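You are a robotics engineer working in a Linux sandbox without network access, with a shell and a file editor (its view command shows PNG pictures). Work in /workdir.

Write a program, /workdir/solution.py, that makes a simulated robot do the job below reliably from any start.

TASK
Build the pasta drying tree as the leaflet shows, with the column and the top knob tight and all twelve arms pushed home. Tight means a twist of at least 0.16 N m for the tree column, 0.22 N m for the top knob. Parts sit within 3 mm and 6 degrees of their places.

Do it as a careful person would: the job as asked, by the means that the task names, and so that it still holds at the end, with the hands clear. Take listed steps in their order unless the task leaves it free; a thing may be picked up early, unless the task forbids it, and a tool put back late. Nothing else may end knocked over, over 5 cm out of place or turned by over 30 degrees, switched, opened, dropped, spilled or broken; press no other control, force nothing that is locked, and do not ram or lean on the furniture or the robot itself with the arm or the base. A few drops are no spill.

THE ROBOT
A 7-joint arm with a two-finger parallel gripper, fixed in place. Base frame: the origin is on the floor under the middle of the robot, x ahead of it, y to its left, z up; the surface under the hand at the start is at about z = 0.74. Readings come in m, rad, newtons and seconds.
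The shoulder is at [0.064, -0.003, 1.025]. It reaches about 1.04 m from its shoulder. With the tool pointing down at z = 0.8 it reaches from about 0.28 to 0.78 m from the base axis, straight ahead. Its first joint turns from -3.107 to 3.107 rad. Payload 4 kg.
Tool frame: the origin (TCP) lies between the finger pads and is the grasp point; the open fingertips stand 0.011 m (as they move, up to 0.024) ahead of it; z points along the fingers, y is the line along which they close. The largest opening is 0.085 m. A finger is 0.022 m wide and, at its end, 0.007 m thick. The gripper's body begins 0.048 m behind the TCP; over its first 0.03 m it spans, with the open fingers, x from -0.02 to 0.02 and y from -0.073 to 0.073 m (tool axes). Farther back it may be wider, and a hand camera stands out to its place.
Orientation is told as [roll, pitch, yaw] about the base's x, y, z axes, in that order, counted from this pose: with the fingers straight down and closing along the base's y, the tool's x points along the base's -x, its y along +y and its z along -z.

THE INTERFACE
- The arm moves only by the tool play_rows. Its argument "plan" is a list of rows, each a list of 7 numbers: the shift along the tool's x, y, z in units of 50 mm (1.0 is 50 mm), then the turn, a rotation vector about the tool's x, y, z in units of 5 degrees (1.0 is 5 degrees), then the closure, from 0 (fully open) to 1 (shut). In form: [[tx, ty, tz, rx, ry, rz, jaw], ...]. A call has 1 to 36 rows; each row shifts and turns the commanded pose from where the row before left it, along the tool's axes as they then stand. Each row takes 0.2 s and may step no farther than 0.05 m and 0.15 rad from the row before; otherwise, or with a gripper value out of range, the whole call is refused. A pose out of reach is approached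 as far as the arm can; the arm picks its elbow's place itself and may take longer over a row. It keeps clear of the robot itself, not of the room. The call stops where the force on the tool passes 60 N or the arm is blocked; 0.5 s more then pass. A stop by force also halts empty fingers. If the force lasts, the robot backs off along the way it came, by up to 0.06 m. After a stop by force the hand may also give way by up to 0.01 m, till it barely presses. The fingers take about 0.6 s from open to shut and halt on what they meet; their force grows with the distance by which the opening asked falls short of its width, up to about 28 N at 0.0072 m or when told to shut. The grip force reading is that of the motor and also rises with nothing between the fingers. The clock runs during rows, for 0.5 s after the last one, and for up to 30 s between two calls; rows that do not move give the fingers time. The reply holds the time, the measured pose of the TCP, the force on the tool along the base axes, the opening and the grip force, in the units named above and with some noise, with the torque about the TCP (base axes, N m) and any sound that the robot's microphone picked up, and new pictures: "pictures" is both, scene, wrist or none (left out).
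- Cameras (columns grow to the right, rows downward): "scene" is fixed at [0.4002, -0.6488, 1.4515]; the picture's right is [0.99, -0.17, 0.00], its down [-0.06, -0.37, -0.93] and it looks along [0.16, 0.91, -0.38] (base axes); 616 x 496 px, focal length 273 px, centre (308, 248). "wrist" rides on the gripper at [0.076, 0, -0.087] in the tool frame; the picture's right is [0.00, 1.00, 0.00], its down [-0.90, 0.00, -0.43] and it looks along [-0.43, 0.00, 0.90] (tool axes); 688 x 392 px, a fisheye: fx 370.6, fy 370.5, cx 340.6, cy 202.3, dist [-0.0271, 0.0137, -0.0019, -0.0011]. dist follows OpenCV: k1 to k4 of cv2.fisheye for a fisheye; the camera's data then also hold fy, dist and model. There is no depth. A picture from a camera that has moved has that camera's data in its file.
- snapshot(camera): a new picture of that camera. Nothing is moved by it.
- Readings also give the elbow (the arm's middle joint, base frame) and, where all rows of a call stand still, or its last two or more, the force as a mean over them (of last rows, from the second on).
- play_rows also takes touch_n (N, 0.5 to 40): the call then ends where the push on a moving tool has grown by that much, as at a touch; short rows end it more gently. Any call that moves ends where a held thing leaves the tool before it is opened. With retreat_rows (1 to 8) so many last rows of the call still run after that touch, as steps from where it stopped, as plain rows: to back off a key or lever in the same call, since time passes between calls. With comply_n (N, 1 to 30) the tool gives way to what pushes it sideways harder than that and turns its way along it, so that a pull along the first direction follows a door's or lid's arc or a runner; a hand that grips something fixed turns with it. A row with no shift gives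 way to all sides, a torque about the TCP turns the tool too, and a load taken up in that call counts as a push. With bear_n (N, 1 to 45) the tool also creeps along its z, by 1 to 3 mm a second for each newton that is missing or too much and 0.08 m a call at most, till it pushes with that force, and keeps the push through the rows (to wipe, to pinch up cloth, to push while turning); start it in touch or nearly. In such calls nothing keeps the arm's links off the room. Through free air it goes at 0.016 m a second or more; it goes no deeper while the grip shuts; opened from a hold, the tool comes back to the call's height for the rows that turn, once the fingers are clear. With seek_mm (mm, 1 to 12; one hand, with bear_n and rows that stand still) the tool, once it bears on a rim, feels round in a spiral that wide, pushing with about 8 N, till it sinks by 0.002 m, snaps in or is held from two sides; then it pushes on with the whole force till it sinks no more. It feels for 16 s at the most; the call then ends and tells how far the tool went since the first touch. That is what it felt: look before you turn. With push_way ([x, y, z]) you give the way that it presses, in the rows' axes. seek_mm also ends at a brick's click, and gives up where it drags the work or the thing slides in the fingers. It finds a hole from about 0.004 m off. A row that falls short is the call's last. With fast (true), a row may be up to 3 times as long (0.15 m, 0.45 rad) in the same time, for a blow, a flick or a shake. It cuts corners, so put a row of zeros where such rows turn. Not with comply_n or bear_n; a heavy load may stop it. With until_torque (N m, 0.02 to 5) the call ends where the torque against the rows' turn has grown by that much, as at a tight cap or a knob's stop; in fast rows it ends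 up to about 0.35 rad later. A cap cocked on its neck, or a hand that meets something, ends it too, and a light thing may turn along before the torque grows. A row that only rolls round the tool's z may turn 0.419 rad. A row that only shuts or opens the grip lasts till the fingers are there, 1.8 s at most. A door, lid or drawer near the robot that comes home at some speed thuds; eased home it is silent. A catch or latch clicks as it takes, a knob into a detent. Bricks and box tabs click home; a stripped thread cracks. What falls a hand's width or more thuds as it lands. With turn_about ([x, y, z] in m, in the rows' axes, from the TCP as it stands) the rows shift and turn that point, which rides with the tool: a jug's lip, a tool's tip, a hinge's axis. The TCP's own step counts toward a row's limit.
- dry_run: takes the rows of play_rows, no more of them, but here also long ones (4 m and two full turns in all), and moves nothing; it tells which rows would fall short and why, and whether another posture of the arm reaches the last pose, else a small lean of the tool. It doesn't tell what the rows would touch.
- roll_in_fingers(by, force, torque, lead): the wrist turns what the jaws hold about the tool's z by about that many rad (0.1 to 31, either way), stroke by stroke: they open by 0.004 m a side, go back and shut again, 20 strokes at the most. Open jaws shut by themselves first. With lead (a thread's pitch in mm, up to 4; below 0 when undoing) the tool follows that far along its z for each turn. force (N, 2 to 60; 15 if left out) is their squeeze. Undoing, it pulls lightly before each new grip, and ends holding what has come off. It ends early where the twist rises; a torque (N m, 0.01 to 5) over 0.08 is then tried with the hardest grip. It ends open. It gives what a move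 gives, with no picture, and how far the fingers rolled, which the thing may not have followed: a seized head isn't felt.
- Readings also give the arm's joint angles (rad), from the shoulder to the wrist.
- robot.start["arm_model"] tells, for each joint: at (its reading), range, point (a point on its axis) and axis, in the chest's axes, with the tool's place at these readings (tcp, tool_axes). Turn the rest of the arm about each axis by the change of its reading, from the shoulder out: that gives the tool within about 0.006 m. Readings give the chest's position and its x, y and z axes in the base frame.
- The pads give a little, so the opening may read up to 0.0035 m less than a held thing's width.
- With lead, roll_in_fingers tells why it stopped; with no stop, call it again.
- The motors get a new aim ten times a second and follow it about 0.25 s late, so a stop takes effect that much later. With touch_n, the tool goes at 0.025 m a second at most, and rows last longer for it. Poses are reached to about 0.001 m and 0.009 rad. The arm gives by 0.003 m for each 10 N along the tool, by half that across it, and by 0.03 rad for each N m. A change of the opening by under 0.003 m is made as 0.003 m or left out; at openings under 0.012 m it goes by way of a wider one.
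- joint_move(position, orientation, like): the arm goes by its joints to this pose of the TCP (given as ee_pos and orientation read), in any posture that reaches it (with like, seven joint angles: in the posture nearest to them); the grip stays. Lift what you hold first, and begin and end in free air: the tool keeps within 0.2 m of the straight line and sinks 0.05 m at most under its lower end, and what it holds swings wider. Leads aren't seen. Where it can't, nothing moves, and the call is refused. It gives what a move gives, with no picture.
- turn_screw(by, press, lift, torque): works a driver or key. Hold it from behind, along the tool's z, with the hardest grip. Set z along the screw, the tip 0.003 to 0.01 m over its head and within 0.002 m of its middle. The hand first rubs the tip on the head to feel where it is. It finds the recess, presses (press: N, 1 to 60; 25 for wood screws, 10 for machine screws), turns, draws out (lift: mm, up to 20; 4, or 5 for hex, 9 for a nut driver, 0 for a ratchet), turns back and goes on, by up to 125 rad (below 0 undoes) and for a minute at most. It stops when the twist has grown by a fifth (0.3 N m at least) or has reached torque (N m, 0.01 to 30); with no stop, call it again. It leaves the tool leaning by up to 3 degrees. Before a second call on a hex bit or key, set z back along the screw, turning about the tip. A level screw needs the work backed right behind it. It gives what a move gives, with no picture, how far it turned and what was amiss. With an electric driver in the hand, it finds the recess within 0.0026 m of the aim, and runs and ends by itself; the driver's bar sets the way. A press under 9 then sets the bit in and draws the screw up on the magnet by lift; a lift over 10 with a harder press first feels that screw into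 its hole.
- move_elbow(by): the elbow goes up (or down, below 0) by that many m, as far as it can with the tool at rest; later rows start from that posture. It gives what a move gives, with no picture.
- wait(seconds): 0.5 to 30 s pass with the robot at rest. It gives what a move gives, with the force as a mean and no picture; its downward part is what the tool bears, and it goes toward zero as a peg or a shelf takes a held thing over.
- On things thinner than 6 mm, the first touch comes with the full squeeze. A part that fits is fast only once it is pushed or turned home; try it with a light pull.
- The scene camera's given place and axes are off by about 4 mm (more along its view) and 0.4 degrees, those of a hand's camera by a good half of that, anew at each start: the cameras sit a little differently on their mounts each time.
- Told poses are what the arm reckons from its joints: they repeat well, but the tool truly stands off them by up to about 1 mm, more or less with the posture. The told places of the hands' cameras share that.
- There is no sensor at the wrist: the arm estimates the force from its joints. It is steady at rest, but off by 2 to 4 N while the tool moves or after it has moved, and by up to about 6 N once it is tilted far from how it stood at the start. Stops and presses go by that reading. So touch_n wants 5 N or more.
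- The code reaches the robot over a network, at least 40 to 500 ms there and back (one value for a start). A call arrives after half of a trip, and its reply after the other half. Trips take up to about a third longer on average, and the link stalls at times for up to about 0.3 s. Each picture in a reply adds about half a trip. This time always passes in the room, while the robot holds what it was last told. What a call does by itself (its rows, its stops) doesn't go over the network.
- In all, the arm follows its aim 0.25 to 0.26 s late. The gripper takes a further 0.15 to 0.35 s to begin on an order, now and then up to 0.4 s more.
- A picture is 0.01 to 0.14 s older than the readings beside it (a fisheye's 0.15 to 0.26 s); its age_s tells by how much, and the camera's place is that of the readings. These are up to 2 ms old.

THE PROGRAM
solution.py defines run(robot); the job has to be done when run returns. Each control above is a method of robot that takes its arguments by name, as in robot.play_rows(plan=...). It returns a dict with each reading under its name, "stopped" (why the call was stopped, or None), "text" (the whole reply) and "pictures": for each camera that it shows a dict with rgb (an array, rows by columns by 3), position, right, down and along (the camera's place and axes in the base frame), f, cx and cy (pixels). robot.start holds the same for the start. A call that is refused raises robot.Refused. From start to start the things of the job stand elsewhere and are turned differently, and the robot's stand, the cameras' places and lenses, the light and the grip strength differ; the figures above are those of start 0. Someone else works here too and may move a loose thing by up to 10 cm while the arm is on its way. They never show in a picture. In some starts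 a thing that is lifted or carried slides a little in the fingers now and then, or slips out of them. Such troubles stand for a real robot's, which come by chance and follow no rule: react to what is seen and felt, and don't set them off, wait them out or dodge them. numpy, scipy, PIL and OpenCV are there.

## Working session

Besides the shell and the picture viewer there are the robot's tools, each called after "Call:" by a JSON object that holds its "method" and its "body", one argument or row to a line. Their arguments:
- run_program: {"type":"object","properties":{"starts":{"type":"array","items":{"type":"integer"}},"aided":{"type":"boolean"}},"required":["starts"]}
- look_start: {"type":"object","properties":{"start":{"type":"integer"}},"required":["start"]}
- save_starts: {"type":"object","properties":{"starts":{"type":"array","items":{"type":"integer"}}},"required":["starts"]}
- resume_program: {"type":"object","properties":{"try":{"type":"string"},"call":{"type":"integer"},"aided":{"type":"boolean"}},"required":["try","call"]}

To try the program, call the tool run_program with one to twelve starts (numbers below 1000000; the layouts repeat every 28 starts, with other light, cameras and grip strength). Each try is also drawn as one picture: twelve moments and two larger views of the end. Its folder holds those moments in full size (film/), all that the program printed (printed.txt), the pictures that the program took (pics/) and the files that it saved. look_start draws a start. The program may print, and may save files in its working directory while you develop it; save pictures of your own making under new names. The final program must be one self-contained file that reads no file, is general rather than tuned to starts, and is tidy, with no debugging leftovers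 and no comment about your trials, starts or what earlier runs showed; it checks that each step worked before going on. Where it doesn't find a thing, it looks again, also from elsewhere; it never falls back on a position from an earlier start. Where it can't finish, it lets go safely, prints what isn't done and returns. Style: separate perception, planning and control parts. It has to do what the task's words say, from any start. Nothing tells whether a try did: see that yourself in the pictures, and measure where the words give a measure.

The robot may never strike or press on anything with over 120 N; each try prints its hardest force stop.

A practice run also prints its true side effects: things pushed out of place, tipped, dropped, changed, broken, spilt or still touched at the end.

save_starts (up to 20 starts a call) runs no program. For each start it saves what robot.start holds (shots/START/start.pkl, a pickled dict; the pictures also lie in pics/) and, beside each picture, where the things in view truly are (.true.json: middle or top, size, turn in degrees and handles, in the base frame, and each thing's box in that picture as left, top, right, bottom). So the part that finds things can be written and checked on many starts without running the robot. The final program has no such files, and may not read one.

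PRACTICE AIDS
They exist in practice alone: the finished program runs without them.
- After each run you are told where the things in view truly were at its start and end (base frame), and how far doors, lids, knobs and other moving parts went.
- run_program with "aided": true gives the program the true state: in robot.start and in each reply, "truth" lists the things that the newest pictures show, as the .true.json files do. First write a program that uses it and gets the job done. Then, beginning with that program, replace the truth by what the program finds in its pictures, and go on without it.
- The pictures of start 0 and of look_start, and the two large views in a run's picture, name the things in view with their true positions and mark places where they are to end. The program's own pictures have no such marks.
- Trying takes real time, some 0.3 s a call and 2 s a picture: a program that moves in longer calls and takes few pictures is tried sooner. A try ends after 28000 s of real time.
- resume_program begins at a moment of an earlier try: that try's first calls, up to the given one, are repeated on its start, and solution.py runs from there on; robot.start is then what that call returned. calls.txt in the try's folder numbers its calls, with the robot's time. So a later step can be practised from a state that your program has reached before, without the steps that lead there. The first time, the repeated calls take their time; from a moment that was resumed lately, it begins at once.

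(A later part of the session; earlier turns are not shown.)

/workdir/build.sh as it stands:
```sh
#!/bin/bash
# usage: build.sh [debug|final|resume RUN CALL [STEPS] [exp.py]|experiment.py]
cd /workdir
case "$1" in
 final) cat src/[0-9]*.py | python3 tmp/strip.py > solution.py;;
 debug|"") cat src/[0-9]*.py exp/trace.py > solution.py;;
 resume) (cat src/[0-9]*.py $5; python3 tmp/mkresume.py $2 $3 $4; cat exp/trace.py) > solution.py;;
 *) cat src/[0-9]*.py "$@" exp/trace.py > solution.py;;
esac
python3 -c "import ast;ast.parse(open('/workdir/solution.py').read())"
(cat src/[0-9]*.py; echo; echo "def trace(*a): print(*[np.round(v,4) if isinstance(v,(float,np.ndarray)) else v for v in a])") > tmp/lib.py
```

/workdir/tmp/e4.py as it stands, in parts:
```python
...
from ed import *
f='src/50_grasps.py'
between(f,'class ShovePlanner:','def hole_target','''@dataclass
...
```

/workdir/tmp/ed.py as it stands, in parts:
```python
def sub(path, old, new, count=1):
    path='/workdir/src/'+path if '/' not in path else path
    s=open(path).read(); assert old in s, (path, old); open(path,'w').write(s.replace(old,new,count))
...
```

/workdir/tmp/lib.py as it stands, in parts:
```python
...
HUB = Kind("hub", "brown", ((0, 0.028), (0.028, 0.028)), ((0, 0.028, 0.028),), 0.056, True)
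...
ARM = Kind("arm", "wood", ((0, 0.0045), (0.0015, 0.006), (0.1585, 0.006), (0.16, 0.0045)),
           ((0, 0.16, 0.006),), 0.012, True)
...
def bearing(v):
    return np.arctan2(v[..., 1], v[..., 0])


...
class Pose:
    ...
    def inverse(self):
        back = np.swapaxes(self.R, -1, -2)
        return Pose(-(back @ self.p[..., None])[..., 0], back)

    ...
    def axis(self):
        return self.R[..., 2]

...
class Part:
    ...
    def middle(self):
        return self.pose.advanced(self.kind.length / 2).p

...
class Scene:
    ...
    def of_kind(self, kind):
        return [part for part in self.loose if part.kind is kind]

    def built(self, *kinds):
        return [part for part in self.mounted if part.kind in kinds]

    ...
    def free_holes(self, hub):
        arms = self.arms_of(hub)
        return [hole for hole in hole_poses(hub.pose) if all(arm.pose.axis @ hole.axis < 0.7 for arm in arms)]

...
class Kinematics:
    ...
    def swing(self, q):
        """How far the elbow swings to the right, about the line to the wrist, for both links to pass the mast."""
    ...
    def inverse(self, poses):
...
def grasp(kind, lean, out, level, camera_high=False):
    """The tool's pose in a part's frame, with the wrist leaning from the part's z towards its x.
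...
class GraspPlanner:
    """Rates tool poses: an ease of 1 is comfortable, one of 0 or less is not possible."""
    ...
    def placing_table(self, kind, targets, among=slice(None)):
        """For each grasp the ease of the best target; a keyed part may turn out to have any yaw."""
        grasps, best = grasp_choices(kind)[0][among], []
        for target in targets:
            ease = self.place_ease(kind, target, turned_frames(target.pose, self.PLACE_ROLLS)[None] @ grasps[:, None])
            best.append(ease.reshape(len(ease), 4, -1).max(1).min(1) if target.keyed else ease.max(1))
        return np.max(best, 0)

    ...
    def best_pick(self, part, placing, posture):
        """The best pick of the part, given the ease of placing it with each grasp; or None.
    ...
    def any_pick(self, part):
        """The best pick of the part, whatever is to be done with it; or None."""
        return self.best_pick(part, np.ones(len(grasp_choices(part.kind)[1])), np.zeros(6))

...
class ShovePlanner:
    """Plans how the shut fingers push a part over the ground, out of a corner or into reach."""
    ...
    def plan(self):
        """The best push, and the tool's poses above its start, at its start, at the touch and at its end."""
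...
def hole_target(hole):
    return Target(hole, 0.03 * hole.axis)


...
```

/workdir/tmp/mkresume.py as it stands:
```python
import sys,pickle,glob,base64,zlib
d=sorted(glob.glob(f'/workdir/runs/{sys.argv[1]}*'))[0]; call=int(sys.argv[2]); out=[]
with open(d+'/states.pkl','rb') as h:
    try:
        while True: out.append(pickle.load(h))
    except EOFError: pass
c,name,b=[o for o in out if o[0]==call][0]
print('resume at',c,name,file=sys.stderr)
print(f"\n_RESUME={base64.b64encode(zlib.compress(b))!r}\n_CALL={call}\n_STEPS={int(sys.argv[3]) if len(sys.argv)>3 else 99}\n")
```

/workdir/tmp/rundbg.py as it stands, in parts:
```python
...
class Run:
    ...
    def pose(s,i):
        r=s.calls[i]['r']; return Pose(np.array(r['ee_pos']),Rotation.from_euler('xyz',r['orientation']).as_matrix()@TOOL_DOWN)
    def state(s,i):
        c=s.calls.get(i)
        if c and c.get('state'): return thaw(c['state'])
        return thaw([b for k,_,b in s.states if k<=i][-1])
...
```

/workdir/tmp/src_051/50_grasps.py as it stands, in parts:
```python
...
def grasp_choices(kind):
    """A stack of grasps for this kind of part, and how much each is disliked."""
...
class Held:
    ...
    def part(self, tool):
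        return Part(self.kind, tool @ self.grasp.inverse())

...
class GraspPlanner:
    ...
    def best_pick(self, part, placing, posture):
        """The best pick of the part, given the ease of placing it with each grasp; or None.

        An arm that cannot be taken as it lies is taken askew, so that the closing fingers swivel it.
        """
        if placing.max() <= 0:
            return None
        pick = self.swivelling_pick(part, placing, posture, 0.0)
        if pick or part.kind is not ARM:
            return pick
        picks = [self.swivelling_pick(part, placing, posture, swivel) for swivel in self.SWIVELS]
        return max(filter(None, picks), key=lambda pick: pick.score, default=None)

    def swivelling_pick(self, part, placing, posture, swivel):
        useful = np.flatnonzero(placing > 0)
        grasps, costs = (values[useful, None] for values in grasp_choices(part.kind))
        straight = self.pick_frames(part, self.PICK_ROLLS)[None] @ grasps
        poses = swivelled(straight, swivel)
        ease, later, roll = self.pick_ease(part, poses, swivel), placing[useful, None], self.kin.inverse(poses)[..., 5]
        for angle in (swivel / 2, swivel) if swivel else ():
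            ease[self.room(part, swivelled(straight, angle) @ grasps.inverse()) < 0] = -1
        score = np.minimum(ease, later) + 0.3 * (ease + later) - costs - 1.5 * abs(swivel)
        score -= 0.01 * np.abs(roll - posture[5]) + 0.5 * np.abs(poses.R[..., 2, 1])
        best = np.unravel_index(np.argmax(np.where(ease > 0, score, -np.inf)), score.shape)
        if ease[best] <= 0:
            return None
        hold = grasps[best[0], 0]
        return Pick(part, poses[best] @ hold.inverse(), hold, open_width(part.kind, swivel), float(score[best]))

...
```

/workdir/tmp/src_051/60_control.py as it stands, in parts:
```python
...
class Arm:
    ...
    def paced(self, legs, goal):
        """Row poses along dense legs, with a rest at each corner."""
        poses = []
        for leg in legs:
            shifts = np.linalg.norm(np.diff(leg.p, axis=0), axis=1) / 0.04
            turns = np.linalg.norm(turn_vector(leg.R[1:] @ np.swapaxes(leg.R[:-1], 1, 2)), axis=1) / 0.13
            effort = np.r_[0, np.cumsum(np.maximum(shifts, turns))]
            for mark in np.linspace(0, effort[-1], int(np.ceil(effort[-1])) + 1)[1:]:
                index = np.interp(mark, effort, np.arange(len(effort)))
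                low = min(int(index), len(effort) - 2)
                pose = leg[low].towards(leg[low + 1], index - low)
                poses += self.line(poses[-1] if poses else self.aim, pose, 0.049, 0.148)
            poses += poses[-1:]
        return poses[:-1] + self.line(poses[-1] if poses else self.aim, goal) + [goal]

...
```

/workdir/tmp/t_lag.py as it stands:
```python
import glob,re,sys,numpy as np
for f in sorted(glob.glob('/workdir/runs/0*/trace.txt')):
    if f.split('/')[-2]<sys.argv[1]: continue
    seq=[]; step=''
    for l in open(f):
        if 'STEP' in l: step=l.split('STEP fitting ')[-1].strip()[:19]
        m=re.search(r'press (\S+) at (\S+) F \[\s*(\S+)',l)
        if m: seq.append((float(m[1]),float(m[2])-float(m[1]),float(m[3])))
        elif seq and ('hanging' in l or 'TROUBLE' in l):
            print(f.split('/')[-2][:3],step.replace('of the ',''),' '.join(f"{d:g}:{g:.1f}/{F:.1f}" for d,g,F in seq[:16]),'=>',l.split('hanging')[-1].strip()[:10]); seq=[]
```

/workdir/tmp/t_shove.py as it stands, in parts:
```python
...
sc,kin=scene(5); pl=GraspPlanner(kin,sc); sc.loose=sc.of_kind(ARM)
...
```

```bash
cd /workdir && cat > tmp/e2.py <<'EOF'
from ed import *
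sub('50_grasps.py','''        useful = np.flatnonzero(placing > 0)
        grasps, costs''','''        square = np.abs(grasp_choices(part.kind)[0].axis[:, 2]) < 0.22     # else the fingers ride over it
        useful = np.flatnonzero((placing > 0) & (square | (swivel == 0)))
        if not len(useful):
            return None
        grasps, costs''')
sub('50_grasps.py','''        if placing.max() <= 0:
            return None
        pick = self.swivelling_pick''','''        pick = self.swivelling_pick''')
sub('60_control.py','''        """Row poses along dense legs, with a rest at each corner."""''','''        """Row poses along dense legs, with a rest at each corner and at half speed where the elbow passes the mast."""''')
sub('60_control.py','''            effort = np.r_[0, np.cumsum(np.maximum(shifts, turns))]''','''            by_mast = self.kin.swing(self.kin.inverse(leg[1:])) > 0.1
            effort = np.r_[0, np.cumsum(np.maximum(shifts, turns) * (1 + by_mast))]''')
EOF
cd tmp && python3 e2.py && cd .. && ./build.sh && grep -n -E "TROUBLE|!|shove|pick arm|anew" runs/051_start16/trace.txt | sed -n 1,80p | cut -c1-200; cat tmp/t_shove.py
```

```text
8:[34 94s c32]    anew 1.55 52.00 lean 0.85 [ 8.8  0.  70.7]
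18:[52 260s c33]    ! roll_in_fingers stopped: the twist at the wrist rose to the torque asked for
29:[71 302s c43]    anew 0.51 78.00 lean 0.65 [ 9.7  0.  26.6]
42:[86 336s c44]    anew 1.34 50.00 lean 0.80 [10.7  0.  28.5]
53:[101 369s c46]    anew 0.71 78.00 lean 0.65 [ 6.7  0.  26.6]
66:[116 400s c46]    anew 1.52 50.00 lean 0.65 [ 9.   0.  29.7]
77:[132 432s c48]    anew 1.37 78.00 lean 0.35 [ 3.8  0.  26.6]
90:[147 461s c48]    anew 1.52 50.00 lean 0.65 [ 9.   0.  29.7]
108:[166 493s c49]    anew 1.60 56.00 lean 0.00 [-0.   0.  32.4]
125:[190 721s c51]    ! roll_in_fingers stopped: the twist at the wrist rose to the torque asked for
138:[212 759s c51] pick arm 1.55 lean 1.37 [21.7  0.  84.9]
140:[216 768s c54]    anew 1.55 26.00 lean 1.37 [21.7  0.  84.9]
176:[248 814s c55] pick arm 1.54 lean 1.37 [21.7  0.  84.9]
178:[252 821s c56]    anew 1.55 26.00 lean 1.37 [21.7  0.  84.9]
197:[272 849s c57] pick arm 1.54 lean 1.37 [21.7  0.  84.9]
199:[276 857s c58]    anew 1.55 26.00 lean 1.37 [21.7  0.  84.9]
217:[296 893s c60] pick arm 1.58 lean 1.37 [17.2  0.  84.9]
219:[300 901s c60]    anew 1.60 26.00 lean 1.37 [17.2  0.  84.9]
239:[321 937s c63] pick arm 1.55 lean 1.37 [21.7  0.  84.9]
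241:[325 945s c65]    anew 1.55 26.00 lean 1.37 [21.7  0.  84.9]
259:[344 974s c65] pick arm 1.54 lean 1.37 [21.7  0.  84.9]
261:[348 980s c66]    anew 1.55 26.00 lean 1.37 [21.7  0.  84.9]
279:[367 1008s c67] pick arm 1.57 lean 1.37 [17.2  0.  84.9]
281:[372 1022s c69]    anew 1.60 26.00 lean 1.37 [17.2  0.  84.9]
297:[389 1050s c70] pick arm 1.43 lean 1.37 [21.7  0.  84.9]
299:[393 1058s c71]    anew 1.44 26.00 lean 1.37 [21.7  0.  84.9]
323:[417 1104s c73] pick arm 1.27 lean 1.27 [22.2  0.  87.2]
325:[422 1116s c75]    anew 1.34 26.00 lean 1.27 [22.2  0.  87.2]
332:[432 1131s c76]    ! play_rows out of reach, approached as far as the arm can: row 1 (row 1: the arm would meet the robot's body
333:[433 1132s c76]    ! play_rows out of reach, approached as far as the arm can: row 1 (row 1: the arm would meet the robot's body
334:[434 1133s c76]    ! play_rows out of reach, approached as far as the arm can: row 1 (row 1: the arm would meet the robot's body
346:[446 1149s c76] pick arm 1.05 lean 1.27 [ 22.2   0.  117.2]
348:[450 1160s c78]    anew 0.82 26.00 lean 1.27 [ 22.2   0.  102.2]
364:[467 1189s c79] pick arm 0.52 lean 1.57 [ 20.   0. 145.]
366:[472 1200s c81]    anew 0.53 26.00 lean 1.57 [ 20.   0. 145.]
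382:[490 1234s c82] pick arm -0.73 lean 2.02 [22.3  0.  69.3]
384:[494 1245s c83]    anew -0.69 44.00 lean 2.02 [22.3  0.  69.3]
385:[499 1254s c83] TROUBLE the fingers closed to 0 mm and not on the arm
393:[520 1289s c85] pick arm 0.43 lean 1.37 [21.7  0.  84.9]
395:[525 1305s c92]    anew -0.68 44.00 lean 2.02 [22.3  0.  69.3]
396:[531 1317s c93] TROUBLE the fingers closed to 0 mm and not on the arm
404:[555 1358s c95] pick arm -0.16 lean 2.02 [22.3  0.  69.3]
406:[560 1375s c101]    anew -0.14 35.00 lean 2.02 [22.3  0.  69.3]
407:[565 1384s c101] TROUBLE the fingers closed to 0 mm and not on the arm
408:[566 1393s c101]    ! play_rows the upper arm leant on something, up to 21 N
416:[585 1420s c103] pick arm 0.23 lean 2.02 [22.3  0.  69.3]
418:[589 1435s c110]    anew 0.25 26.00 lean 2.02 [22.3  0.  69.3]
import sys,time; sys.path.insert(0,'/workdir/tmp')
from dbg import *
from rundbg import Run
lib.trace=lambda *a:None
def show(pl,a):
    t0=time.time(); print('part',a.middle,np.degrees(bearing(a.pose.axis)).round(),'cornered',pl.cornered(a))
    for k in range(3):
        if not pl.cornered(a): print('  free', pl.any_pick(a) and pl.any_pick(a).score); return
        sp=ShovePlanner(pl,a)
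        try: push,p=sp.plan()
        except Lost as e: print('  ',e); return
        print('  nudge',sp.nudge,'start',p[1].p,'shift',push.length*push.way,'axis',p[1].axis.round(2),'x',p[1].R[:,0].round(2),'%.1fs'%(time.time()-t0))
        a.pose=push.outcome(a).pose
sc,kin=scene(5); pl=GraspPlanner(kin,sc); sc.loose=sc.of_kind(ARM)
a=min(sc.loose,key=lambda a:np.linalg.norm(a.middle-(0.539,-0.211,0.753)))
a.pose=holding(ARM.length/2*UP,at_height(a.middle,0.752),axes_along(at_height(a.pose.axis,0))); show(pl,a)
r=Run('042_start4'); st=r.state(643); sc=st['scene']; pl=GraspPlanner(st['kin'],sc); sc.leaflet.pose=sc.leaflet.pose@upright((0.002,0,0))
a=Part(ARM,holding(ARM.length/2*UP,(0.796,-0.198,0.746),axes_along(heading(np.radians(-94))))); sc.loose=[a]; show(pl,a)
for s in range(0,14,2):
    sc,kin=scene(s); pl=GraspPlanner(kin,sc); L=sc.leaflet
    foot=at_height(L.pose.world((0,0,-LEAFLET_HEIGHT/2)),0.746); n=unit(at_height(L.pose.R[:,0],0))
    for off in (0,0.12):
        a=Part(ARM,holding(0.08*UP,foot-0.009*n+off*L.pose.R[:,1],axes_along(L.pose.R[:,1]))); sc.loose=[a]; print(s,'range',kin.range_of(a.middle).round(2),end=' '); show(pl,a)
```

```bash
cd /workdir && sed -n 378,440p runs/051_start16/trace.txt | cut -c1-200; cat > tmp/t_s2.py <<'EOF'
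from rundbg import *
import time
lib.trace=lambda *a:None
r=Run('051_start16')
for call in (490,520,555,585):
    st=r.state(call); sc=st['scene']; pl=GraspPlanner(st['kin'],sc)
    hub=sc.built(HUB)[2]; targets=[hole_target(h) for h in sc.free_holes(hub)]
    placing=pl.placing_table(ARM,targets)
    print(call,len(targets),(placing>0).sum(),[ (a.middle.round(3),np.degrees(bearing(a.pose.axis)).round(),round(a.support,2)) for a in sc.of_kind(ARM)])
    for a in sc.of_kind(ARM):
        p=pl.best_pick(a,placing,np.zeros(6)); q=pl.any_pick(a)
        print('  ',p and (round(p.score,2),p.opening),q and (round(q.score,2),q.opening,np.arccos(-q.grasp.axis[2])))
        if not q:
            try:
                push,ps=ShovePlanner(pl,a).plan(); print('  shove',push.length*push.way)
            except Lost as e: print(e)
EOF
cd tmp; python3 t_s2.py
```

```text
[486 1229s c82]    press -2.50 at -0.69 F [ 4.6  2.  -1.2]
[487 1230s c82]    press -1.19 at -0.68 F [ 3.   1.8 -1.6]
[490 1234s c82]    hanging 0.88 1.05 3.32 -0.74
[490 1234s c82] STEP fitting arm 4 of the top hub
[490 1234s c82] pick arm -0.73 lean 2.02 [22.3  0.  69.3]
[494 1245s c83] refit arm 1.00 [-0.1373 -0.7918  0.    ] [-0.387   0.5768  0.746 ]
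[494 1245s c83]    anew -0.69 44.00 lean 2.02 [22.3  0.  69.3]
[499 1254s c83] TROUBLE the fingers closed to 0 mm and not on the arm
[520 1289s c85]    sighted tree 0.83 [-0.2  2.1 -0.4]
[520 1289s c85]    sighted tree 0.81 [ 0.4  1.2 -0.7]
[520 1289s c85] tree [ 0.2857 -0.1378  0.    ] [0.1105 0.3173 0.74  ]
[520 1289s c85]    yaw 38.05 0.00 43.73
[520 1289s c85]    yaw 35.25 0.01 69.29
[520 1289s c85]    yaw 18.28 0.07 84.14
[520 1289s c85] stock a0.99
[520 1289s c85] pick arm 0.43 lean 1.37 [21.7  0.  84.9]
[525 1305s c92] refit arm 0.99 [-3.9 -0.1 -6. ] [-0.3901  0.5772  0.746 ]
[525 1305s c92]    anew -0.68 44.00 lean 2.02 [22.3  0.  69.3]
[531 1317s c93] TROUBLE the fingers closed to 0 mm and not on the arm
[555 1358s c95]    sighted tree 0.82 [-0.3  2.4 -0.6]
[555 1358s c95]    sighted tree 0.78 [ 0.2  1.4 -0.7]
[555 1358s c95] tree [0.173  0.0162 0.    ] [0.1107 0.3173 0.74  ]
[555 1358s c95]    yaw 35.00 0.01 40.69
[555 1358s c95]    yaw -37.37 0.01 86.68
[555 1358s c95]    yaw 24.98 0.03 0.84
[555 1358s c95] stock a0.98
[555 1358s c95] pick arm -0.16 lean 2.02 [22.3  0.  69.3]
[560 1375s c101] refit arm 1.00 [ 0.2857 -0.9876  0.    ] [-0.3982  0.595   0.746 ]
[560 1375s c101]    anew -0.14 35.00 lean 2.02 [22.3  0.  69.3]
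[565 1384s c101] TROUBLE the fingers closed to 0 mm and not on the arm
[566 1393s c101]    ! play_rows the upper arm leant on something, up to 21 N
[585 1420s c103]    sighted tree 0.83 [-0.2  2.4 -0.5]
[585 1420s c103]    sighted tree 0.81 [ 0.4  0.9 -0.4]
[585 1420s c103] tree [ 0.2656 -0.1302  0.    ] [0.1109 0.3172 0.74  ]
[585 1420s c103]    yaw 44.87 0.01 50.55
[585 1420s c103]    yaw 30.49 0.01 64.53
[585 1420s c103]    yaw 16.86 0.10 82.72
[585 1420s c103] stock a0.96
[585 1420s c103] pick arm 0.23 lean 2.02 [22.3  0.  69.3]
[589 1435s c110] refit arm 1.00 [ 0.6 -2.5  0. ] [-0.4004  0.5969  0.746 ]
[589 1435s c110]    anew 0.25 26.00 lean 2.02 [22.3  0.  69.3]
[594 1442s c110]    sitting 0 [100.   99.5 100. ] [ 0.3 -0.6  0. ]
[594 1442s c110] held arm 0.99 1.00 foot [-0.2  0.6 -0.3] tip -0.09 11.90
[597 1452s c111]    sitting 0 [100. 100.] [-0.  -0.2  0.3]
[597 1452s c111] held arm 0.83 1.00 foot [-0.2  0.2  0.1] tip 0.03 11.60
[597 1452s c111]    sighted tree 0.90 [ 0.4  1.  -0.6]
[597 1452s c111]    hole 0.54 0.81 2.00 1.20
[600 1459s c111]    press 25.00 at 25.36 F [0.1 0.7 1.1]
[600 1459s c111] probe [0. 0. 0.]
[601 1461s c111]    press 14.00 at 16.25 F [ 3.5  1.9 -1.5]
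[602 1463s c111]    press 25.00 at 25.03 F [0.9 1.2 0.4]
[603 1464s c112]    press 25.00 at 24.94 F [0.9 0.6 0.8]
[603 1464s c112] probe [ 0.  -0.  -1.8]
[604 1466s c112]    press 14.00 at 15.62 F [ 4.5  0.8 -0.6]
[605 1467s c112]    press 25.00 at 24.74 F [-1.5 -0.3  0.4]
[606 1468s c112]    press 25.00 at 25.02 F [-2.   0.6  1.3]
[606 1468s c112] probe [0.  0.  1.8]
[607 1470s c112]    press 14.00 at 15.81 F [ 6.3 -1.9 -0.1]
[608 1471s c112]    press 25.00 at 24.26 F [-0.1 -2.  -2.5]
[609 1472s c112]    press 25.00 at 24.33 F [ 0.5 -1.  -1.9]
[609 1472s c112] probe [-1.7  0.7  0. ]
[610 1474s c112]    press 14.00 at 16.37 F [ 6.1 -0.6  1.1]
[611 1476s c112]    press 25.00 at 24.43 F [-0.6 -2.3 -1. ]
490 1 128 [(array([-0.387,  0.578,  0.746]), np.float64(-115.0), 0.99)]
   None None
  shove [-0.0127 -0.0272  0.    ]
520 1 128 [(array([-0.387,  0.577,  0.746]), np.float64(-115.0), 1.0)]
   None None
  shove [-0.0127 -0.0272  0.    ]
555 1 128 [(array([-0.39 ,  0.577,  0.746]), np.float64(-122.0), 0.99)]
   None None
  shove [-0.0161 -0.0253  0.    ]
585 1 128 [(array([-0.398,  0.595,  0.746]), np.float64(-150.0), 1.0)]
   (-1.25, 0.035) (0.32, 0.026000000000000002, np.float64(1.1207963267948966))
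```

```bash
cd /workdir && ./build.sh && rm -rf tmp/src_053 && cp -r src tmp/src_053
```

```text
(no output)
```

Call:
{"method": "run_program", "body": {
  "starts": [18,19]
}}

```text
start 18: the program ran to its end; ended at 1339 s after 506 calls; force stops 0; side effects: none; picture: runs/053_start18/film.png
truly, at the start (base frame, m): marble base middle [0.435, 0.301, 0.759], turned -28.0 degrees; arm hub middle [0.052, 0.55, 0.754], turned 4.0 degrees; tree spacer middle [0.371, 0.085, 0.75], turned -74.0 degrees; drying arm middle [0.373, 0.581, 0.746], turned -116.0 degrees; drying arm middle [0.096, 0.733, 0.746], turned -100.0 degrees; drying arm middle [0.193, 0.616, 0.762], turned 55.0 degrees; drying arm middle [0.273, 0.26, 0.746], turned -55.0 degrees; arm hub middle [0.138, 0.433, 0.754], turned 63.0 degrees; tree spacer middle [0.284, 0.168, 0.75], turned -163.0 degrees; drying arm middle [0.263, 0.566, 0.762], turned 55.0 degrees; drying arm middle [0.298, 0.541, 0.762], turned 55.0 degrees; drying arm middle [0.602, 0.197, 0.762], turned 45.0 degrees; drying arm middle [0.569, -0.005, 0.746], turned 80.0 degrees; arm hub middle [0.311, 0.422, 0.754], turned 49.0 degrees; tree spacer middle [0.797, -0.049, 0.75], turned 0.0 degrees; drying arm middle [0.585, 0.245, 0.746], turned -125.0 degrees
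truly, at the end (base frame, m): marble base middle [0.435, 0.301, 0.759], turned -28.0 degrees; arm hub middle [0.435, 0.301, 0.994], turned -88.0 degrees; drying arm middle [0.435, 0.391, 0.991], turned -90.0 degrees; drying arm middle [0.346, 0.299, 0.99], turned -179.0 degrees; drying arm middle [0.391, 0.223, 0.943], turned 60.0 degrees; drying arm middle [0.388, 0.378, 0.894], turned -59.0 degrees; arm hub middle [0.434, 0.301, 0.946], turned -118.0 degrees; drying arm middle [0.477, 0.379, 0.941], turned 61.0 degrees; drying arm middle [0.515, 0.261, 0.941], turned -26.0 degrees; drying arm middle [0.484, 0.227, 0.893], turned -55.0 degrees; drying arm middle [0.357, 0.345, 0.941], turned 150.0 degrees; arm hub middle [0.434, 0.301, 0.898], turned 31.0 degrees; tree spacer middle [0.435, 0.301, 1.018], turned 45.0 degrees; drying arm middle [0.513, 0.345, 0.893], turned -152.0 degrees; drying arm middle [0.358, 0.254, 0.893], turned -149.0 degrees; drying arm middle [0.437, 0.212, 0.99], turned 91.0 degrees
The tree is built.

start 19: the program ran to its end; ended at 1734 s after 716 calls; force stops 0; side effects: none; picture: runs/053_start19/film.png
truly, at the start (base frame, m): marble base middle [0.382, -0.006, 0.759], turned -55.0 degrees; arm hub middle [0.313, 0.41, 0.754], turned 155.0 degrees; tree spacer middle [0.312, -0.181, 0.75], turned -76.0 degrees; drying arm middle [0.507, 0.385, 0.762], turned 2.0 degrees; drying arm middle [0.533, 0.305, 0.764], turned 172.0 degrees; drying arm middle [0.462, 0.439, 0.746], turned 179.0 degrees; drying arm middle [0.511, 0.255, 0.762], turned 2.0 degrees; arm hub middle [0.354, 0.282, 0.754], turned -145.0 degrees; tree spacer middle [0.407, -0.354, 0.75], turned -89.0 degrees; drying arm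 middle [0.513, 0.214, 0.762], turned 2.0 degrees; drying arm middle [0.543, 0.084, 0.749], turned -74.0 degrees; drying arm middle [0.58, -0.08, 0.746], turned 53.0 degrees; drying arm middle [0.375, -0.526, 0.746], turned 21.0 degrees; arm hub middle [0.336, 0.177, 0.754], turned 23.0 degrees; tree spacer middle [0.318, -0.3, 0.75], turned 126.0 degrees; drying arm middle [0.515, -0.324, 0.762], turned 0.0 degrees
truly, at the end (base frame, m): marble base middle [0.38, -0.005, 0.759], turned -58.0 degrees; arm hub middle [0.379, -0.004, 0.994], turned -27.0 degrees; drying arm middle [0.459, -0.045, 0.989], turned -27.0 degrees; drying arm middle [0.332, 0.071, 0.941], turned 123.0 degrees; drying arm middle [0.304, -0.052, 0.941], turned 31.0 degrees; drying arm middle [0.427, -0.081, 0.941], turned -58.0 degrees; arm hub middle [0.38, -0.005, 0.946], turned 121.0 degrees; tree spacer middle [0.38, -0.004, 1.018], turned -71.0 degrees; drying arm middle [0.291, -0.009, 0.893], turned -177.0 degrees; drying arm middle [0.381, 0.085, 0.893], turned -91.0 degrees; drying arm middle [0.469, 0.0, 0.893], turned 3.0 degrees; drying arm middle [0.34, -0.084, 0.991], turned 64.0 degrees; arm hub middle [0.38, -0.005, 0.898], turned 1.0 degrees; drying arm middle [0.459, 0.038, 0.941], turned 28.0 degrees; drying arm middle [0.377, -0.094, 0.894], turned 88.0 degrees; drying arm middle [0.419, 0.076, 0.989], turned 63.0 degrees
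Trouble while fitting the top hub: the hub has left the fingers.
Trouble while fitting the top hub: the hub is no longer where it was seen.
Trouble while setting the knob on the rod: the knob has left the fingers.
Trouble while fitting arm 1 of the middle hub: the arm has left the fingers.
Trouble while fitting arm 1 of the middle hub: the arm has left the fingers.
Trouble while fitting arm 2 of the top hub: the arm does not go into its hole.
The tree is built.
```

```bash
cd /workdir && for s in 18 19; do echo == $s; grep -E "TROUBLE|!|shove" runs/053_start$s/trace.txt | cut -c1-220; grep -c peck runs/053_start$s/trace.txt; done; cd tmp; python3 t_lag.py 053 | tail -20
```

```text
== 18
[204 822s c65]    ! roll_in_fingers stopped: the twist at the wrist rose to the torque asked for
8
== 19
[141 494s c62]    ! play_rows stopped in row 6: the held thing left the tool
[141 494s c62] TROUBLE the hub has left the fingers
[166 554s c81] TROUBLE the hub is no longer where it was seen
[246 710s c102]    ! play_rows stopped in row 6: the held thing left the tool
[246 710s c102] TROUBLE the knob has left the fingers
[294 995s c118]    ! roll_in_fingers stopped: the twist at the wrist rose to the torque asked for
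[425 1235s c134]    ! play_rows stopped in row 6: the held thing left the tool
[425 1235s c134] TROUBLE the arm has left the fingers
[455 1297s c150]    ! play_rows stopped in row 6: the held thing left the tool
[455 1297s c150] TROUBLE the arm has left the fingers
[645 1613s c175] TROUBLE the arm does not go into its hole
12
053 arm 2 middle 25:0.2/1.4 14:-0.8/-0.6 8.5:0.3/-0.0 2.5:-0.6/-0.6 -2.5:1.4/2.9 -1.62:0.6/2.2 => 0.98 -0.73
053 arm 3 middle 25:0.0/0.6 14:-0.3/0.7 8.5:0.0/0.7 2.5:-0.5/0.3 -2.5:1.2/3.2 -1.76:0.5/3.2 -1.76:0.5/2.9 => 0.85 -0.71
053 arm 4 middle 25:-0.3/0.8 14:-0.2/-1.0 8.5:-0.2/-1.2 2.5:-0.1/-0.4 -2.5:2.0/3.6 -1.02:0.7/-0.5 => 0.78 -0.60
053 arm 1 top hu 25:-0.4/0.1 14:-0.8/1.4 8.5:-0.4/1.3 2.5:0.1/1.7 -2.5:1.6/4.0 -6.5:3.4/6.9 -3.6:2.4/5.3 -1.71:0.6/2.7 => 0.75 -1.01
053 arm 2 top hu 25:0.7/0.7 14:-0.1/-0.1 8.5:-0.4/0.2 2.5:-0.4/0.2 -2.5:1.4/4.1 -1.65:0.5/2.7 => 0.93 -0.11
053 arm 3 top hu 25:0.1/-0.7 14:-0.7/1.5 8.5:0.4/2.2 2.5:0.2/1.0 -2.5:1.6/3.9 -1.4:0.6/2.8 => 0.84 -0.62
053 arm 4 top hu 25:-0.2/0.7 14:2.9/6.5 25:0.6/-0.1 25:0.5/-0.2 14:0.3/2.2 8.5:-0.4/0.2 2.5:0.1/0.0 -2.5:1.1/3.1 -6.5:2.3/6.1 -4.7:1.8/5.2 -3.4:2.0/4.7 -1.89:0.6/2.3 => 1.00 -0.59
053 arm 1 bottom 25:0.1/-0.3 14:0.2/0.3 8.5:0.5/-0.5 2.5:0.3/0.9 -2.5:1.7/4.0 -1.29:0.6/1.1 => 0.68 -0.47
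053 arm 2 bottom 25:-0.0/0.6 14:0.1/0.7 8.5:-0.3/-0.9 2.5:0.3/0.8 -2.5:1.7/2.7 -6.5:4.5/8.2 -2.5:1.5/2.2 -1.5:0.6/-0.3 => 0.60 -0.46
053 arm 3 bottom 25:-0.9/0.8 14:0.3/-0.9 8.5:0.8/-1.7 2.5:0.6/0.9 -2.5:1.8/1.4 -6.5:4.7/7.4 -2.3:1.5/3.3 -1.3:0.7/0.7 => 0.58 -1.32
053 arm 4 bottom 25:0.2/0.6 14:-0.3/0.0 8.5:0.2/0.1 2.5:-0.8/-0.3 -2.5:0.8/3.8 -2.2:0.5/3.6 -2.2:0.5/3.8 -2.2:0.5/3.8 -2.2:0.5/3.7 -2.2:0.5/3.7 => 0.96 -1.10
053 arm 1 middle 25:0.2/1.3 14:-0.3/0.0 8.5:0.2/-0.9 2.5:0.1/-0.9 -2.5:2.1/4.4 -0.92:0.6/1.3 => 0.65 0.10 
053 arm 2 middle 25:0.4/1.4 14:0.5/0.8 8.5:0.3/1.0 2.5:-0.1/0.4 -2.5:0.4/-0.8 -6.5:2.4/6.4 -4.62:2.0/3.7 -3.09:0.6/1.9 => 0.69 -1.20
053 arm 3 middle 25:0.5/0.4 14:-0.2/0.0 8.5:-0.4/0.5 2.5:0.0/-0.3 -2.5:1.4/3.2 -1.58:0.5/3.3 -1.58:0.5/3.2 -1.58:0.5/3.2 -1.58:0.5/3.2 -1.58:0.5/3.2 => 0.70 -0.83
053 arm 4 middle 25:-0.2/0.8 14:-0.3/0.4 8.5:0.1/-0.4 2.5:0.4/-0.6 -2.5:0.8/2.1 -6.5:2.6/6.9 -4.42:2.1/5.5 -2.77:1.1/3.9 -2.19:0.5/0.2 => 0.94 -0.30
053 arm 1 top hu 25:-0.3/2.0 14:-0.1/-0.8 8.5:-0.1/0.6 2.5:-0.4/-1.2 -2.5:1.5/1.7 -1.49:0.6/-0.3 => 0.77 -0.81
053 arm 2 top hu 25:0.0/1.0 14:0.9/3.2 25:0.1/-2.2 25:0.0/-1.7 14:1.3/5.7 25:0.5/0.0 25:0.4/0.8 14:0.3/4.1 25:-0.3/-1.1 25:-0.3/0.6 14:1.0/2.8 25:-0.4/-1.8 25:-0.3/-1.1 14:1.6/4.6 25:0.2/-0.8 25:-0.1/0.5 => [645 1613s
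053 arm 2 top hu 25:1.0/0.7 14:0.5/2.2 8.5:-0.1/1.6 2.5:-0.2/0.3 -2.5:1.2/2.3 -6.5:2.5/4.7 -4.48:2.4/4.1 -2.6:1.2/1.4 => 0.79 -0.46
053 arm 3 top hu 25:0.0/-0.2 14:-0.5/0.4 8.5:-0.1/0.3 2.5:-0.4/0.7 -2.5:0.9/3.4 -6.5:2.7/5.3 -4.3:1.9/4.3 -2.87:1.4/4.1 -2.02:0.6/2.8 => 0.83 -0.22
053 arm 4 top hu 25:-0.4/0.7 14:0.5/-0.6 8.5:0.8/0.4 2.5:0.4/0.4 -2.5:2.1/7.1 -0.94:0.8/2.8 -0.68:0.4/2.8 => 0.94 -1.66
```

View /workdir/runs/053_start19/film.png

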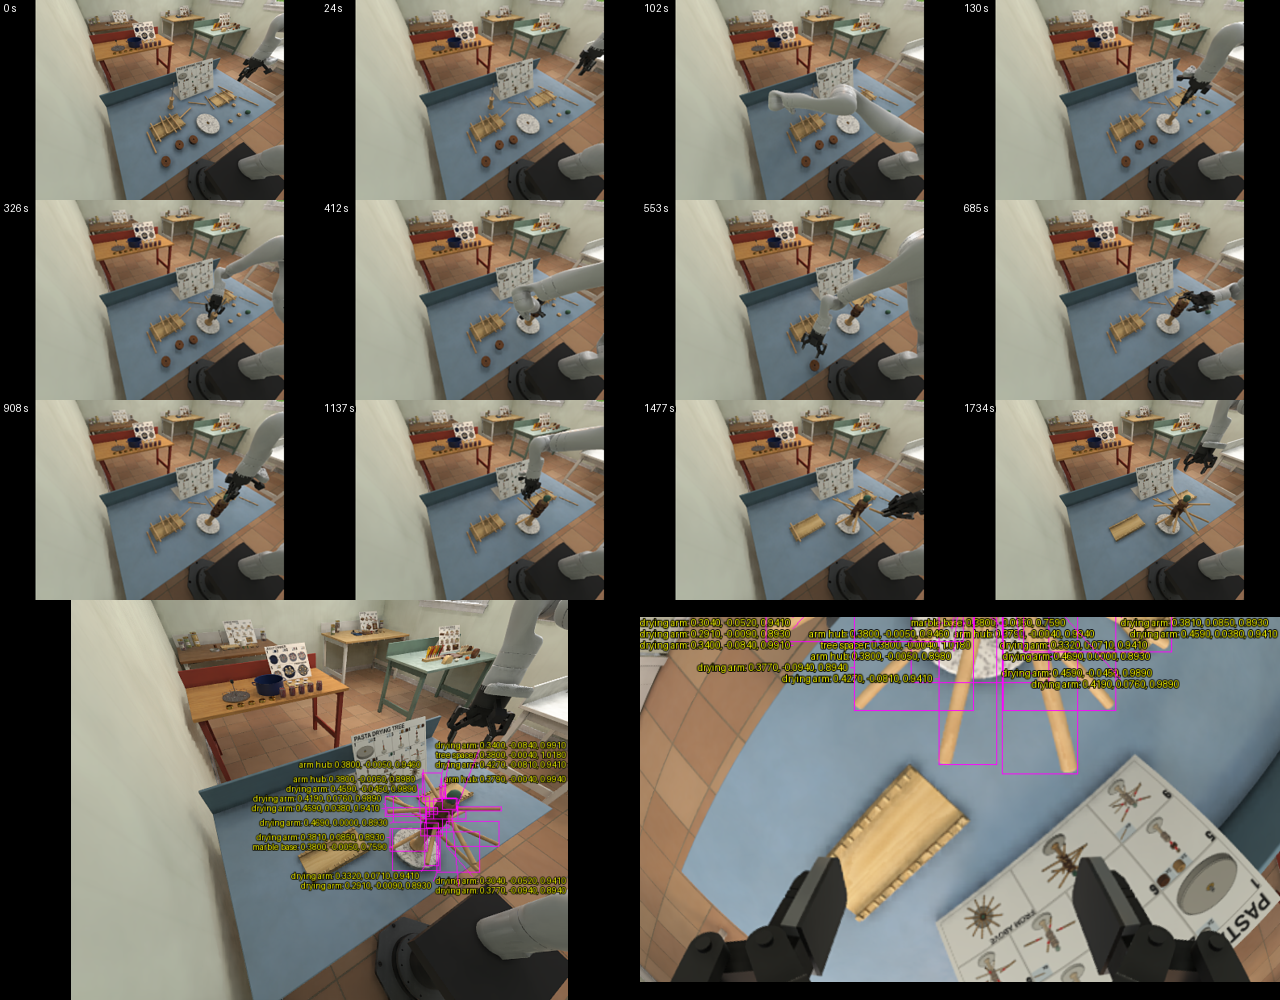

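```bash
cd /workdir && awk '/STEP fitting arm 2 of the top/,/STEP fitting arm 3 of the top/' runs/053_start19/trace.txt | cut -c1-160
```

```text
[593 1531s c173] STEP fitting arm 2 of the top hub
[593 1531s c173] pick arm 1.59 lean 1.37 [17.2  0.  84.9]
[597 1540s c174] refit arm 0.89 [-0.9041  0.1027  0.    ] [0.5062 0.3871 0.762 ]
[597 1540s c174]    anew 1.60 26.00 lean 1.37 [17.2  0.  84.9]
[602 1548s c174]    sitting 0 [100. 100. 100.] [ 0.2 -0.2  0.2]
[602 1548s c174] held arm 0.92 1.00 foot [ 0.1 -0.2 -0.2] tip -0.19 11.70
[604 1552s c175]    sitting 0 [100.   97.4 100. ] [ 0.1  0.5 -0.1]
[604 1552s c175] held arm 0.87 0.98 foot [-0.2  0.5 -0.1] tip 0.25 11.70
[604 1552s c175]    sighted tree 0.97 [ 0.4  0.8 -0.2]
[604 1552s c175]    hole 0.51 0.94 0.00 1.60
[606 1556s c175]    press 25.00 at 25.03 F [ 1.  -1.9 -0.6]
[606 1556s c175] probe [0. 0. 0.]
[607 1558s c175]    press 14.00 at 14.94 F [ 3.2 -0.1  0.7]
[608 1559s c175]    press 25.00 at 25.09 F [-2.2  0.7 -0.2]
[609 1560s c175]    press 25.00 at 25.00 F [-1.7  1.3  0.8]
[609 1560s c175] probe [ 0.   0.  -1.8]
[610 1562s c175]    press 14.00 at 15.34 F [ 5.7 -0.6  0.2]
[611 1564s c175]    press 25.00 at 25.49 F [ 0.  -0.2 -0.1]
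[612 1565s c175]    press 25.00 at 25.45 F [ 0.8 -1.1 -0.5]
[612 1565s c175] probe [0.  0.  1.8]
[613 1567s c175]    press 14.00 at 14.31 F [ 4.1  0.6 -0.9]
[614 1568s c175]    press 25.00 at 24.69 F [-1.1  1.1 -0.1]
[615 1569s c175]    press 25.00 at 24.71 F [0.6 1.1 1.3]
[615 1569s c175] probe [-0.8 -1.6  0. ]
[616 1571s c175]    press 14.00 at 14.98 F [ 2.8 -0.7 -0.4]
[617 1572s c175]    press 25.00 at 24.59 F [-1.8 -0.  -1.9]
[618 1573s c175]    press 25.00 at 24.70 F [-1.1 -0.5 -1.2]
[618 1573s c175] probe [0.8 1.6 0. ]
[619 1575s c175]    press 14.00 at 15.57 F [ 4.6 -1.3  0.1]
[620 1577s c175]    press 25.00 at 25.18 F [-0.8  0.4  0.9]
[621 1578s c175]    press 25.00 at 24.94 F [ 0.5  1.  -0.1]
[621 1578s c175] probe [-0.8 -1.6 -1.8]
[622 1580s c175]    press 14.00 at 16.78 F [6.1 0.3 2. ]
[623 1581s c175]    press 25.00 at 25.14 F [-1.1 -0.5  0.4]
[624 1582s c175]    press 25.00 at 25.24 F [-0.  -1.5  0.3]
[624 1582s c175] probe [ 0.8  1.6 -1.8]
[625 1584s c175]    press 14.00 at 16.06 F [6.3 1.3 0.5]
[626 1585s c175]    press 25.00 at 24.51 F [-1.5  0.9 -0.4]
[627 1586s c175]    press 25.00 at 24.68 F [0.4 0.4 0.1]
[627 1586s c175] probe [-0.8 -1.6  1.8]
[628 1588s c175]    press 14.00 at 15.38 F [3.  1.8 0.7]
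[629 1590s c175]    press 25.00 at 25.71 F [-1.4  0.2 -0.6]
[630 1591s c175]    press 25.00 at 25.37 F [-0.2 -0.7  0.1]
[630 1591s c175] probe [0.8 1.6 1.8]
[631 1593s c175]    press 14.00 at 15.30 F [ 4.5 -1.3  0.2]
[632 1594s c175]    press 25.00 at 24.73 F [-1.1  0.4  0. ]
[633 1595s c175]    press 25.00 at 24.61 F [1.1 1.6 0.2]
[633 1595s c175] probe [ 0.   0.  -3.6]
[634 1597s c175]    press 14.00 at 16.37 F [ 5.7  0.  -0.2]
[635 1598s c175]    press 25.00 at 24.86 F [-1.2 -1.2  0. ]
[636 1600s c175]    press 25.00 at 25.71 F [-1.8 -1.  -0.8]
[636 1600s c175] probe [0.  0.  3.6]
[637 1602s c175]    press 14.00 at 14.40 F [ 3.3  0.8 -1.7]
[638 1603s c175]    press 25.00 at 24.55 F [-0.4  0.2  0.4]
[639 1604s c175]    press 25.00 at 24.66 F [0.7 0.8 1.1]
[639 1604s c175] probe [-0.8 -1.6 -3.6]
[640 1606s c175]    press 14.00 at 16.23 F [ 6.1 -0.5 -0.6]
[641 1608s c175]    press 25.00 at 24.33 F [-0.9 -0.  -0.3]
[642 1608s c175]    press 25.00 at 24.29 F [-0.1 -0.6 -0.8]
[642 1608s c175] probe [ 0.8  1.6 -3.6]
[643 1610s c175]    press 14.00 at 16.91 F [7.7 0.  1.2]
[644 1612s c175]    press 25.00 at 25.27 F [-1.7  0.8  0. ]
[645 1613s c175]    press 35.00 at 34.89 F [-0.5  0.5 -0.3]
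[645 1613s c175] TROUBLE the arm does not go into its hole
[646 1614s c175]    sitting 0 [ 93.1 100. ] [-0.3 -0.4  0.1]
[646 1614s c175] held arm 0.70 0.95 foot [ 0.2 -0.4  0.2] tip 0.13 11.70
[648 1617s c175]    sitting 0 [100.   98.1 100. ] [-0.2 -0.   0.3]
[648 1617s c175] held arm 0.95 0.99 foot [ 0.3 -0.   0.1] tip 0.38 11.70
[648 1617s c175]    sighted tree 0.96 [ 0.3  1.6 -0.6]
[648 1617s c175]    hole 0.53 0.96 0.00 1.60
[650 1621s c176]    press 25.00 at 26.03 F [ 0.7  2.1 -1.5]
[650 1621s c176] probe [0. 0. 0.]
[651 1623s c176]    press 14.00 at 14.49 F [ 2.2 -1.7 -0.3]
[652 1624s c176]    press 8.50 at 8.36 F [ 1.6 -0.4 -2.2]
[653 1625s c176]    press 2.50 at 2.29 F [ 0.3 -0.8  1. ]
[654 1627s c176]    press -2.50 at -1.29 F [ 2.3 -0.2  1. ]
[655 1628s c176]    press -6.50 at -3.98 F [ 4.7 -0.8  2.1]
[656 1629s c176]    press -4.48 at -2.10 F [ 4.1 -0.9  2. ]
[657 1630s c176]    press -2.60 at -1.43 F [ 1.4 -1.1  0.8]
[660 1634s c176]    hanging 0.79 -0.46 3.61 -0.28
[660 1634s c176] STEP fitting arm 3 of the top hub
```

Call:
{"method": "run_program", "body": {
  "starts": [20,21]
}}

```text
start 20: the program ran to its end; ended at 1353 s after 571 calls; force stops 0; side effects: none; picture: runs/054_start20/film.png
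truly, at the start (base frame, m): marble base middle [0.436, -0.009, 0.759], turned -96.0 degrees; arm hub middle [0.279, 0.472, 0.754], turned -98.0 degrees; tree spacer middle [0.28, -0.28, 0.75], turned -104.0 degrees; drying arm middle [0.404, 0.348, 0.746], turned -85.0 degrees; drying arm middle [0.398, 0.542, 0.746], turned 153.0 degrees; drying arm middle [0.636, 0.403, 0.746], turned 131.0 degrees; drying arm middle [0.618, 0.257, 0.76], turned -178.0 degrees; arm hub middle [0.287, 0.061, 0.754], turned 46.0 degrees; tree spacer middle [0.655, -0.205, 0.75], turned -91.0 degrees; drying arm middle [0.336, 0.15, 0.746], turned 160.0 degrees; drying arm middle [0.643, 0.079, 0.746], turned 0.0 degrees; drying arm middle [0.657, -0.084, 0.746], turned -86.0 degrees; drying arm middle [0.583, -0.052, 0.746], turned 81.0 degrees; arm hub middle [0.333, 0.322, 0.754], turned -45.0 degrees; tree spacer middle [0.502, -0.51, 0.75], turned 52.0 degrees; drying arm middle [0.39, -0.387, 0.746], turned -90.0 degrees
truly, at the end (base frame, m): marble base middle [0.436, -0.009, 0.759], turned -96.0 degrees; arm hub middle [0.435, -0.009, 0.994], turned -24.0 degrees; tree spacer middle [0.435, -0.009, 0.97], turned -24.0 degrees; drying arm middle [0.382, 0.064, 0.943], turned -55.0 degrees; drying arm middle [0.364, -0.063, 0.943], turned -143.0 degrees; drying arm middle [0.475, 0.071, 0.99], turned -118.0 degrees; drying arm middle [0.353, 0.026, 0.99], turned 157.0 degrees; arm hub middle [0.435, -0.009, 0.898], turned 98.0 degrees; tree spacer middle [0.435, -0.009, 0.922], turned -75.0 degrees; drying arm middle [0.524, 0.003, 0.894], turned -172.0 degrees; drying arm middle [0.347, -0.023, 0.894], turned -170.0 degrees; drying arm middle [0.486, -0.082, 0.941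], turned -56.0 degrees; drying arm middle [0.442, -0.099, 0.893], turned 93.0 degrees; arm hub middle [0.435, -0.009, 0.946], turned -142.0 degrees; tree spacer middle [0.435, -0.009, 1.018], turned 89.0 degrees; drying arm middle [0.508, 0.044, 0.943], turned 35.0 degrees
The tree is built.

start 21: the program ran to its end; ended at 1493 s after 573 calls; force stops 0; side effects: none; picture: runs/054_start21/film.png
truly, at the start (base frame, m): marble base middle [0.327, 0.26, 0.759], turned 153.0 degrees; arm hub middle [0.001, 0.685, 0.754], turned -152.0 degrees; tree spacer middle [0.59, 0.413, 0.75], turned -174.0 degrees; drying arm middle [0.21, 0.701, 0.761], turned -135.0 degrees; drying arm middle [0.192, 0.63, 0.762], turned 41.0 degrees; drying arm middle [0.22, 0.598, 0.762], turned 41.0 degrees; drying arm middle [0.249, 0.564, 0.762], turned 41.0 degrees; arm hub middle [0.085, 0.528, 0.754], turned 111.0 degrees; tree spacer middle [0.589, 0.041, 0.75], turned 50.0 degrees; drying arm middle [0.17, 0.739, 0.746], turned 58.0 degrees; drying arm middle [0.393, 0.58, 0.754], turned 61.0 degrees; drying arm middle [0.494, 0.511, 0.746], turned -83.0 degrees; drying arm middle [0.814, 0.102, 0.746], turned -110.0 degrees; arm hub middle [0.154, 0.337, 0.754], turned 9.0 degrees; tree spacer middle [0.487, 0.176, 0.75], turned -173.0 degrees; drying arm middle [0.644, 0.168, 0.762], turned 47.0 degrees
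truly, at the end (base frame, m): marble base middle [0.327, 0.26, 0.759], turned 153.0 degrees; arm hub middle [0.326, 0.26, 0.946], turned -63.0 degrees; drying arm middle [0.253, 0.311, 0.989], turned 145.0 degrees; drying arm middle [0.285, 0.34, 0.941], turned -62.0 degrees; drying arm middle [0.237, 0.265, 0.894], turned 177.0 degrees; drying arm middle [0.415, 0.257, 0.894], turned -2.0 degrees; arm hub middle [0.326, 0.261, 0.994], turned 56.0 degrees; tree spacer middle [0.326, 0.261, 1.018], turned 46.0 degrees; drying arm middle [0.246, 0.221, 0.941], turned 26.0 degrees; drying arm middle [0.401, 0.212, 0.989], turned 147.0 degrees; drying arm middle [0.323, 0.171, 0.894], turned -92.0 degrees; drying arm middle [0.378, 0.334, 0.991], turned 55.0 degrees; arm hub middle [0.326, 0.261, 0.898], turned -93.0 degrees; drying arm middle [0.332, 0.35, 0.894], turned 86.0 degrees; drying arm middle [0.366, 0.18, 0.941], turned 116.0 degrees; drying arm middle [0.275, 0.188, 0.989], turned 55.0 degrees
Trouble while setting the knob on the rod: the knob has left the fingers.
The tree is built.
```

```bash
cd /workdir && for s in 20 21; do echo == $s; grep -E "TROUBLE|!|shove" runs/054_start$s/trace.txt | cut -c1-220; echo pecks $(grep -c peck runs/054_start$s/trace.txt) probes $(grep -c probe runs/054_start$s/trace.txt); grep tighten runs/054_start$s/trace.txt | cut -c1-60,130-200; tail -14 runs/054_start$s/trace.txt; done
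```

```text
== 20
[51 254s c43]    ! roll_in_fingers stopped: the twist at the wrist rose to the torque asked for
[257 839s c67]    ! roll_in_fingers stopped: the twist at the wrist rose to the torque asked for
pecks 16 probes 15
[58 268s c44] tighten 0.23 stopped in row 7: the torque grew43, 0.13, 0.23] [-1.2  2.7  0.4]
[62 274s c44] tighten 0.04 stopped in row 3: the torque grew24, 0.03, 0.03] [-2.5  0.9 -0.7]
[264 852s c67] tighten 0.35 stopped in row 10: the torque gr0.26, -0.37, 0.09] [-1.4  2.7  0.4]
[268 857s c67] tighten 0.02 stopped in row 2: the torque gre.47, 0.12, -0.03] [ 0.6  1.5 -0.5]
[571 1353s c102]    sighted tree 0.87 [-1.2  0.9 -0.5]
[571 1353s c102]    sighted tree 0.77 [-1.3  0.7 -0.4]
[571 1353s c102]    hanging 0.85 -0.54 3.60 -1.85
[571 1353s c102]    hanging 0.87 0.21 3.51 2.41
[571 1353s c102]    hanging 0.90 2.03 4.00 -4.22
[571 1353s c102]    hanging 0.89 -0.56 3.59 -0.84
[571 1353s c102]    hanging 0.88 0.14 2.07 -0.84
[571 1353s c102]    hanging 0.85 0.07 3.72 -3.94
[571 1353s c102]    hanging 0.89 -0.58 2.02 -2.75
[571 1353s c102]    hanging 0.85 -0.02 3.60 -2.51
[571 1353s c102]    hanging 0.87 0.36 3.03 -3.54
[571 1353s c102]    hanging 0.94 -0.02 3.83 -2.49
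[571 1353s c102]    hanging 0.91 -0.43 3.21 -3.91
[571 1353s c102]    hanging 0.92 0.52 3.34 1.30
== 21
[199 616s c75]    ! play_rows heard: thud | stopped in row 5: the held thing left the tool
[199 616s c75] TROUBLE the knob has left the fingers
[249 912s c93]    ! roll_in_fingers stopped: the twist at the wrist rose to the torque asked for
pecks 13 probes 19
[64 341s c57] tighten 0.35 stopped in row 10: the torque gre.23, 0.36, 0.2] [ 1.5  0.9 -0.9]
[68 348s c57] tighten 0.17 stopped in row 5: the torque grew31, 0.16, 0.04] [ 0.6  0.4 -0.2]
[72 354s c57] tighten 0.20 stopped in row 6: the torque grew24, 0.36, 0.01] [ 2.  -0.2 -0.2]
[256 928s c93] tighten 0.66 stopped in row 18: the torque gr0.22, 0.26, -0.21] [ 0.7  0.3 -0.4]
[260 934s c93] tighten 0.14 stopped in row 6: the torque gre.11, 0.2, -0.38] [-0.3  0.6  0.6]
[264 939s c93] tighten 0.16 stopped in row 6: the torque gre.1, 0.1, -0.24] [0.1 0.5 0.3]
[573 1493s c126]    sighted tree 0.84 [-0.2 -0.3  0.2]
[573 1493s c126]    sighted tree 0.69 [0.5 0.6 0.1]
[573 1493s c126]    hanging 0.89 -0.01 3.33 2.25
[573 1493s c126]    hanging 0.81 -0.15 3.69 0.29
[573 1493s c126]    hanging 0.82 -0.28 3.53 1.25
[573 1493s c126]    hanging 0.81 -0.20 3.84 1.79
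[573 1493s c126]    hanging 0.87 0.32 3.98 -1.79
[573 1493s c126]    hanging 0.92 0.18 3.91 -4.68
[573 1493s c126]    hanging 0.95 -0.53 3.56 -0.55
[573 1493s c126]    hanging 0.84 0.16 3.91 -1.68
[573 1493s c126]    hanging 0.95 -0.72 3.66 0.22
[573 1493s c126]    hanging 0.84 -0.18 3.89 0.17
[573 1493s c126]    hanging 0.92 0.08 3.63 1.75
[573 1493s c126]    hanging 0.96 0.19 2.38 -0.50
```

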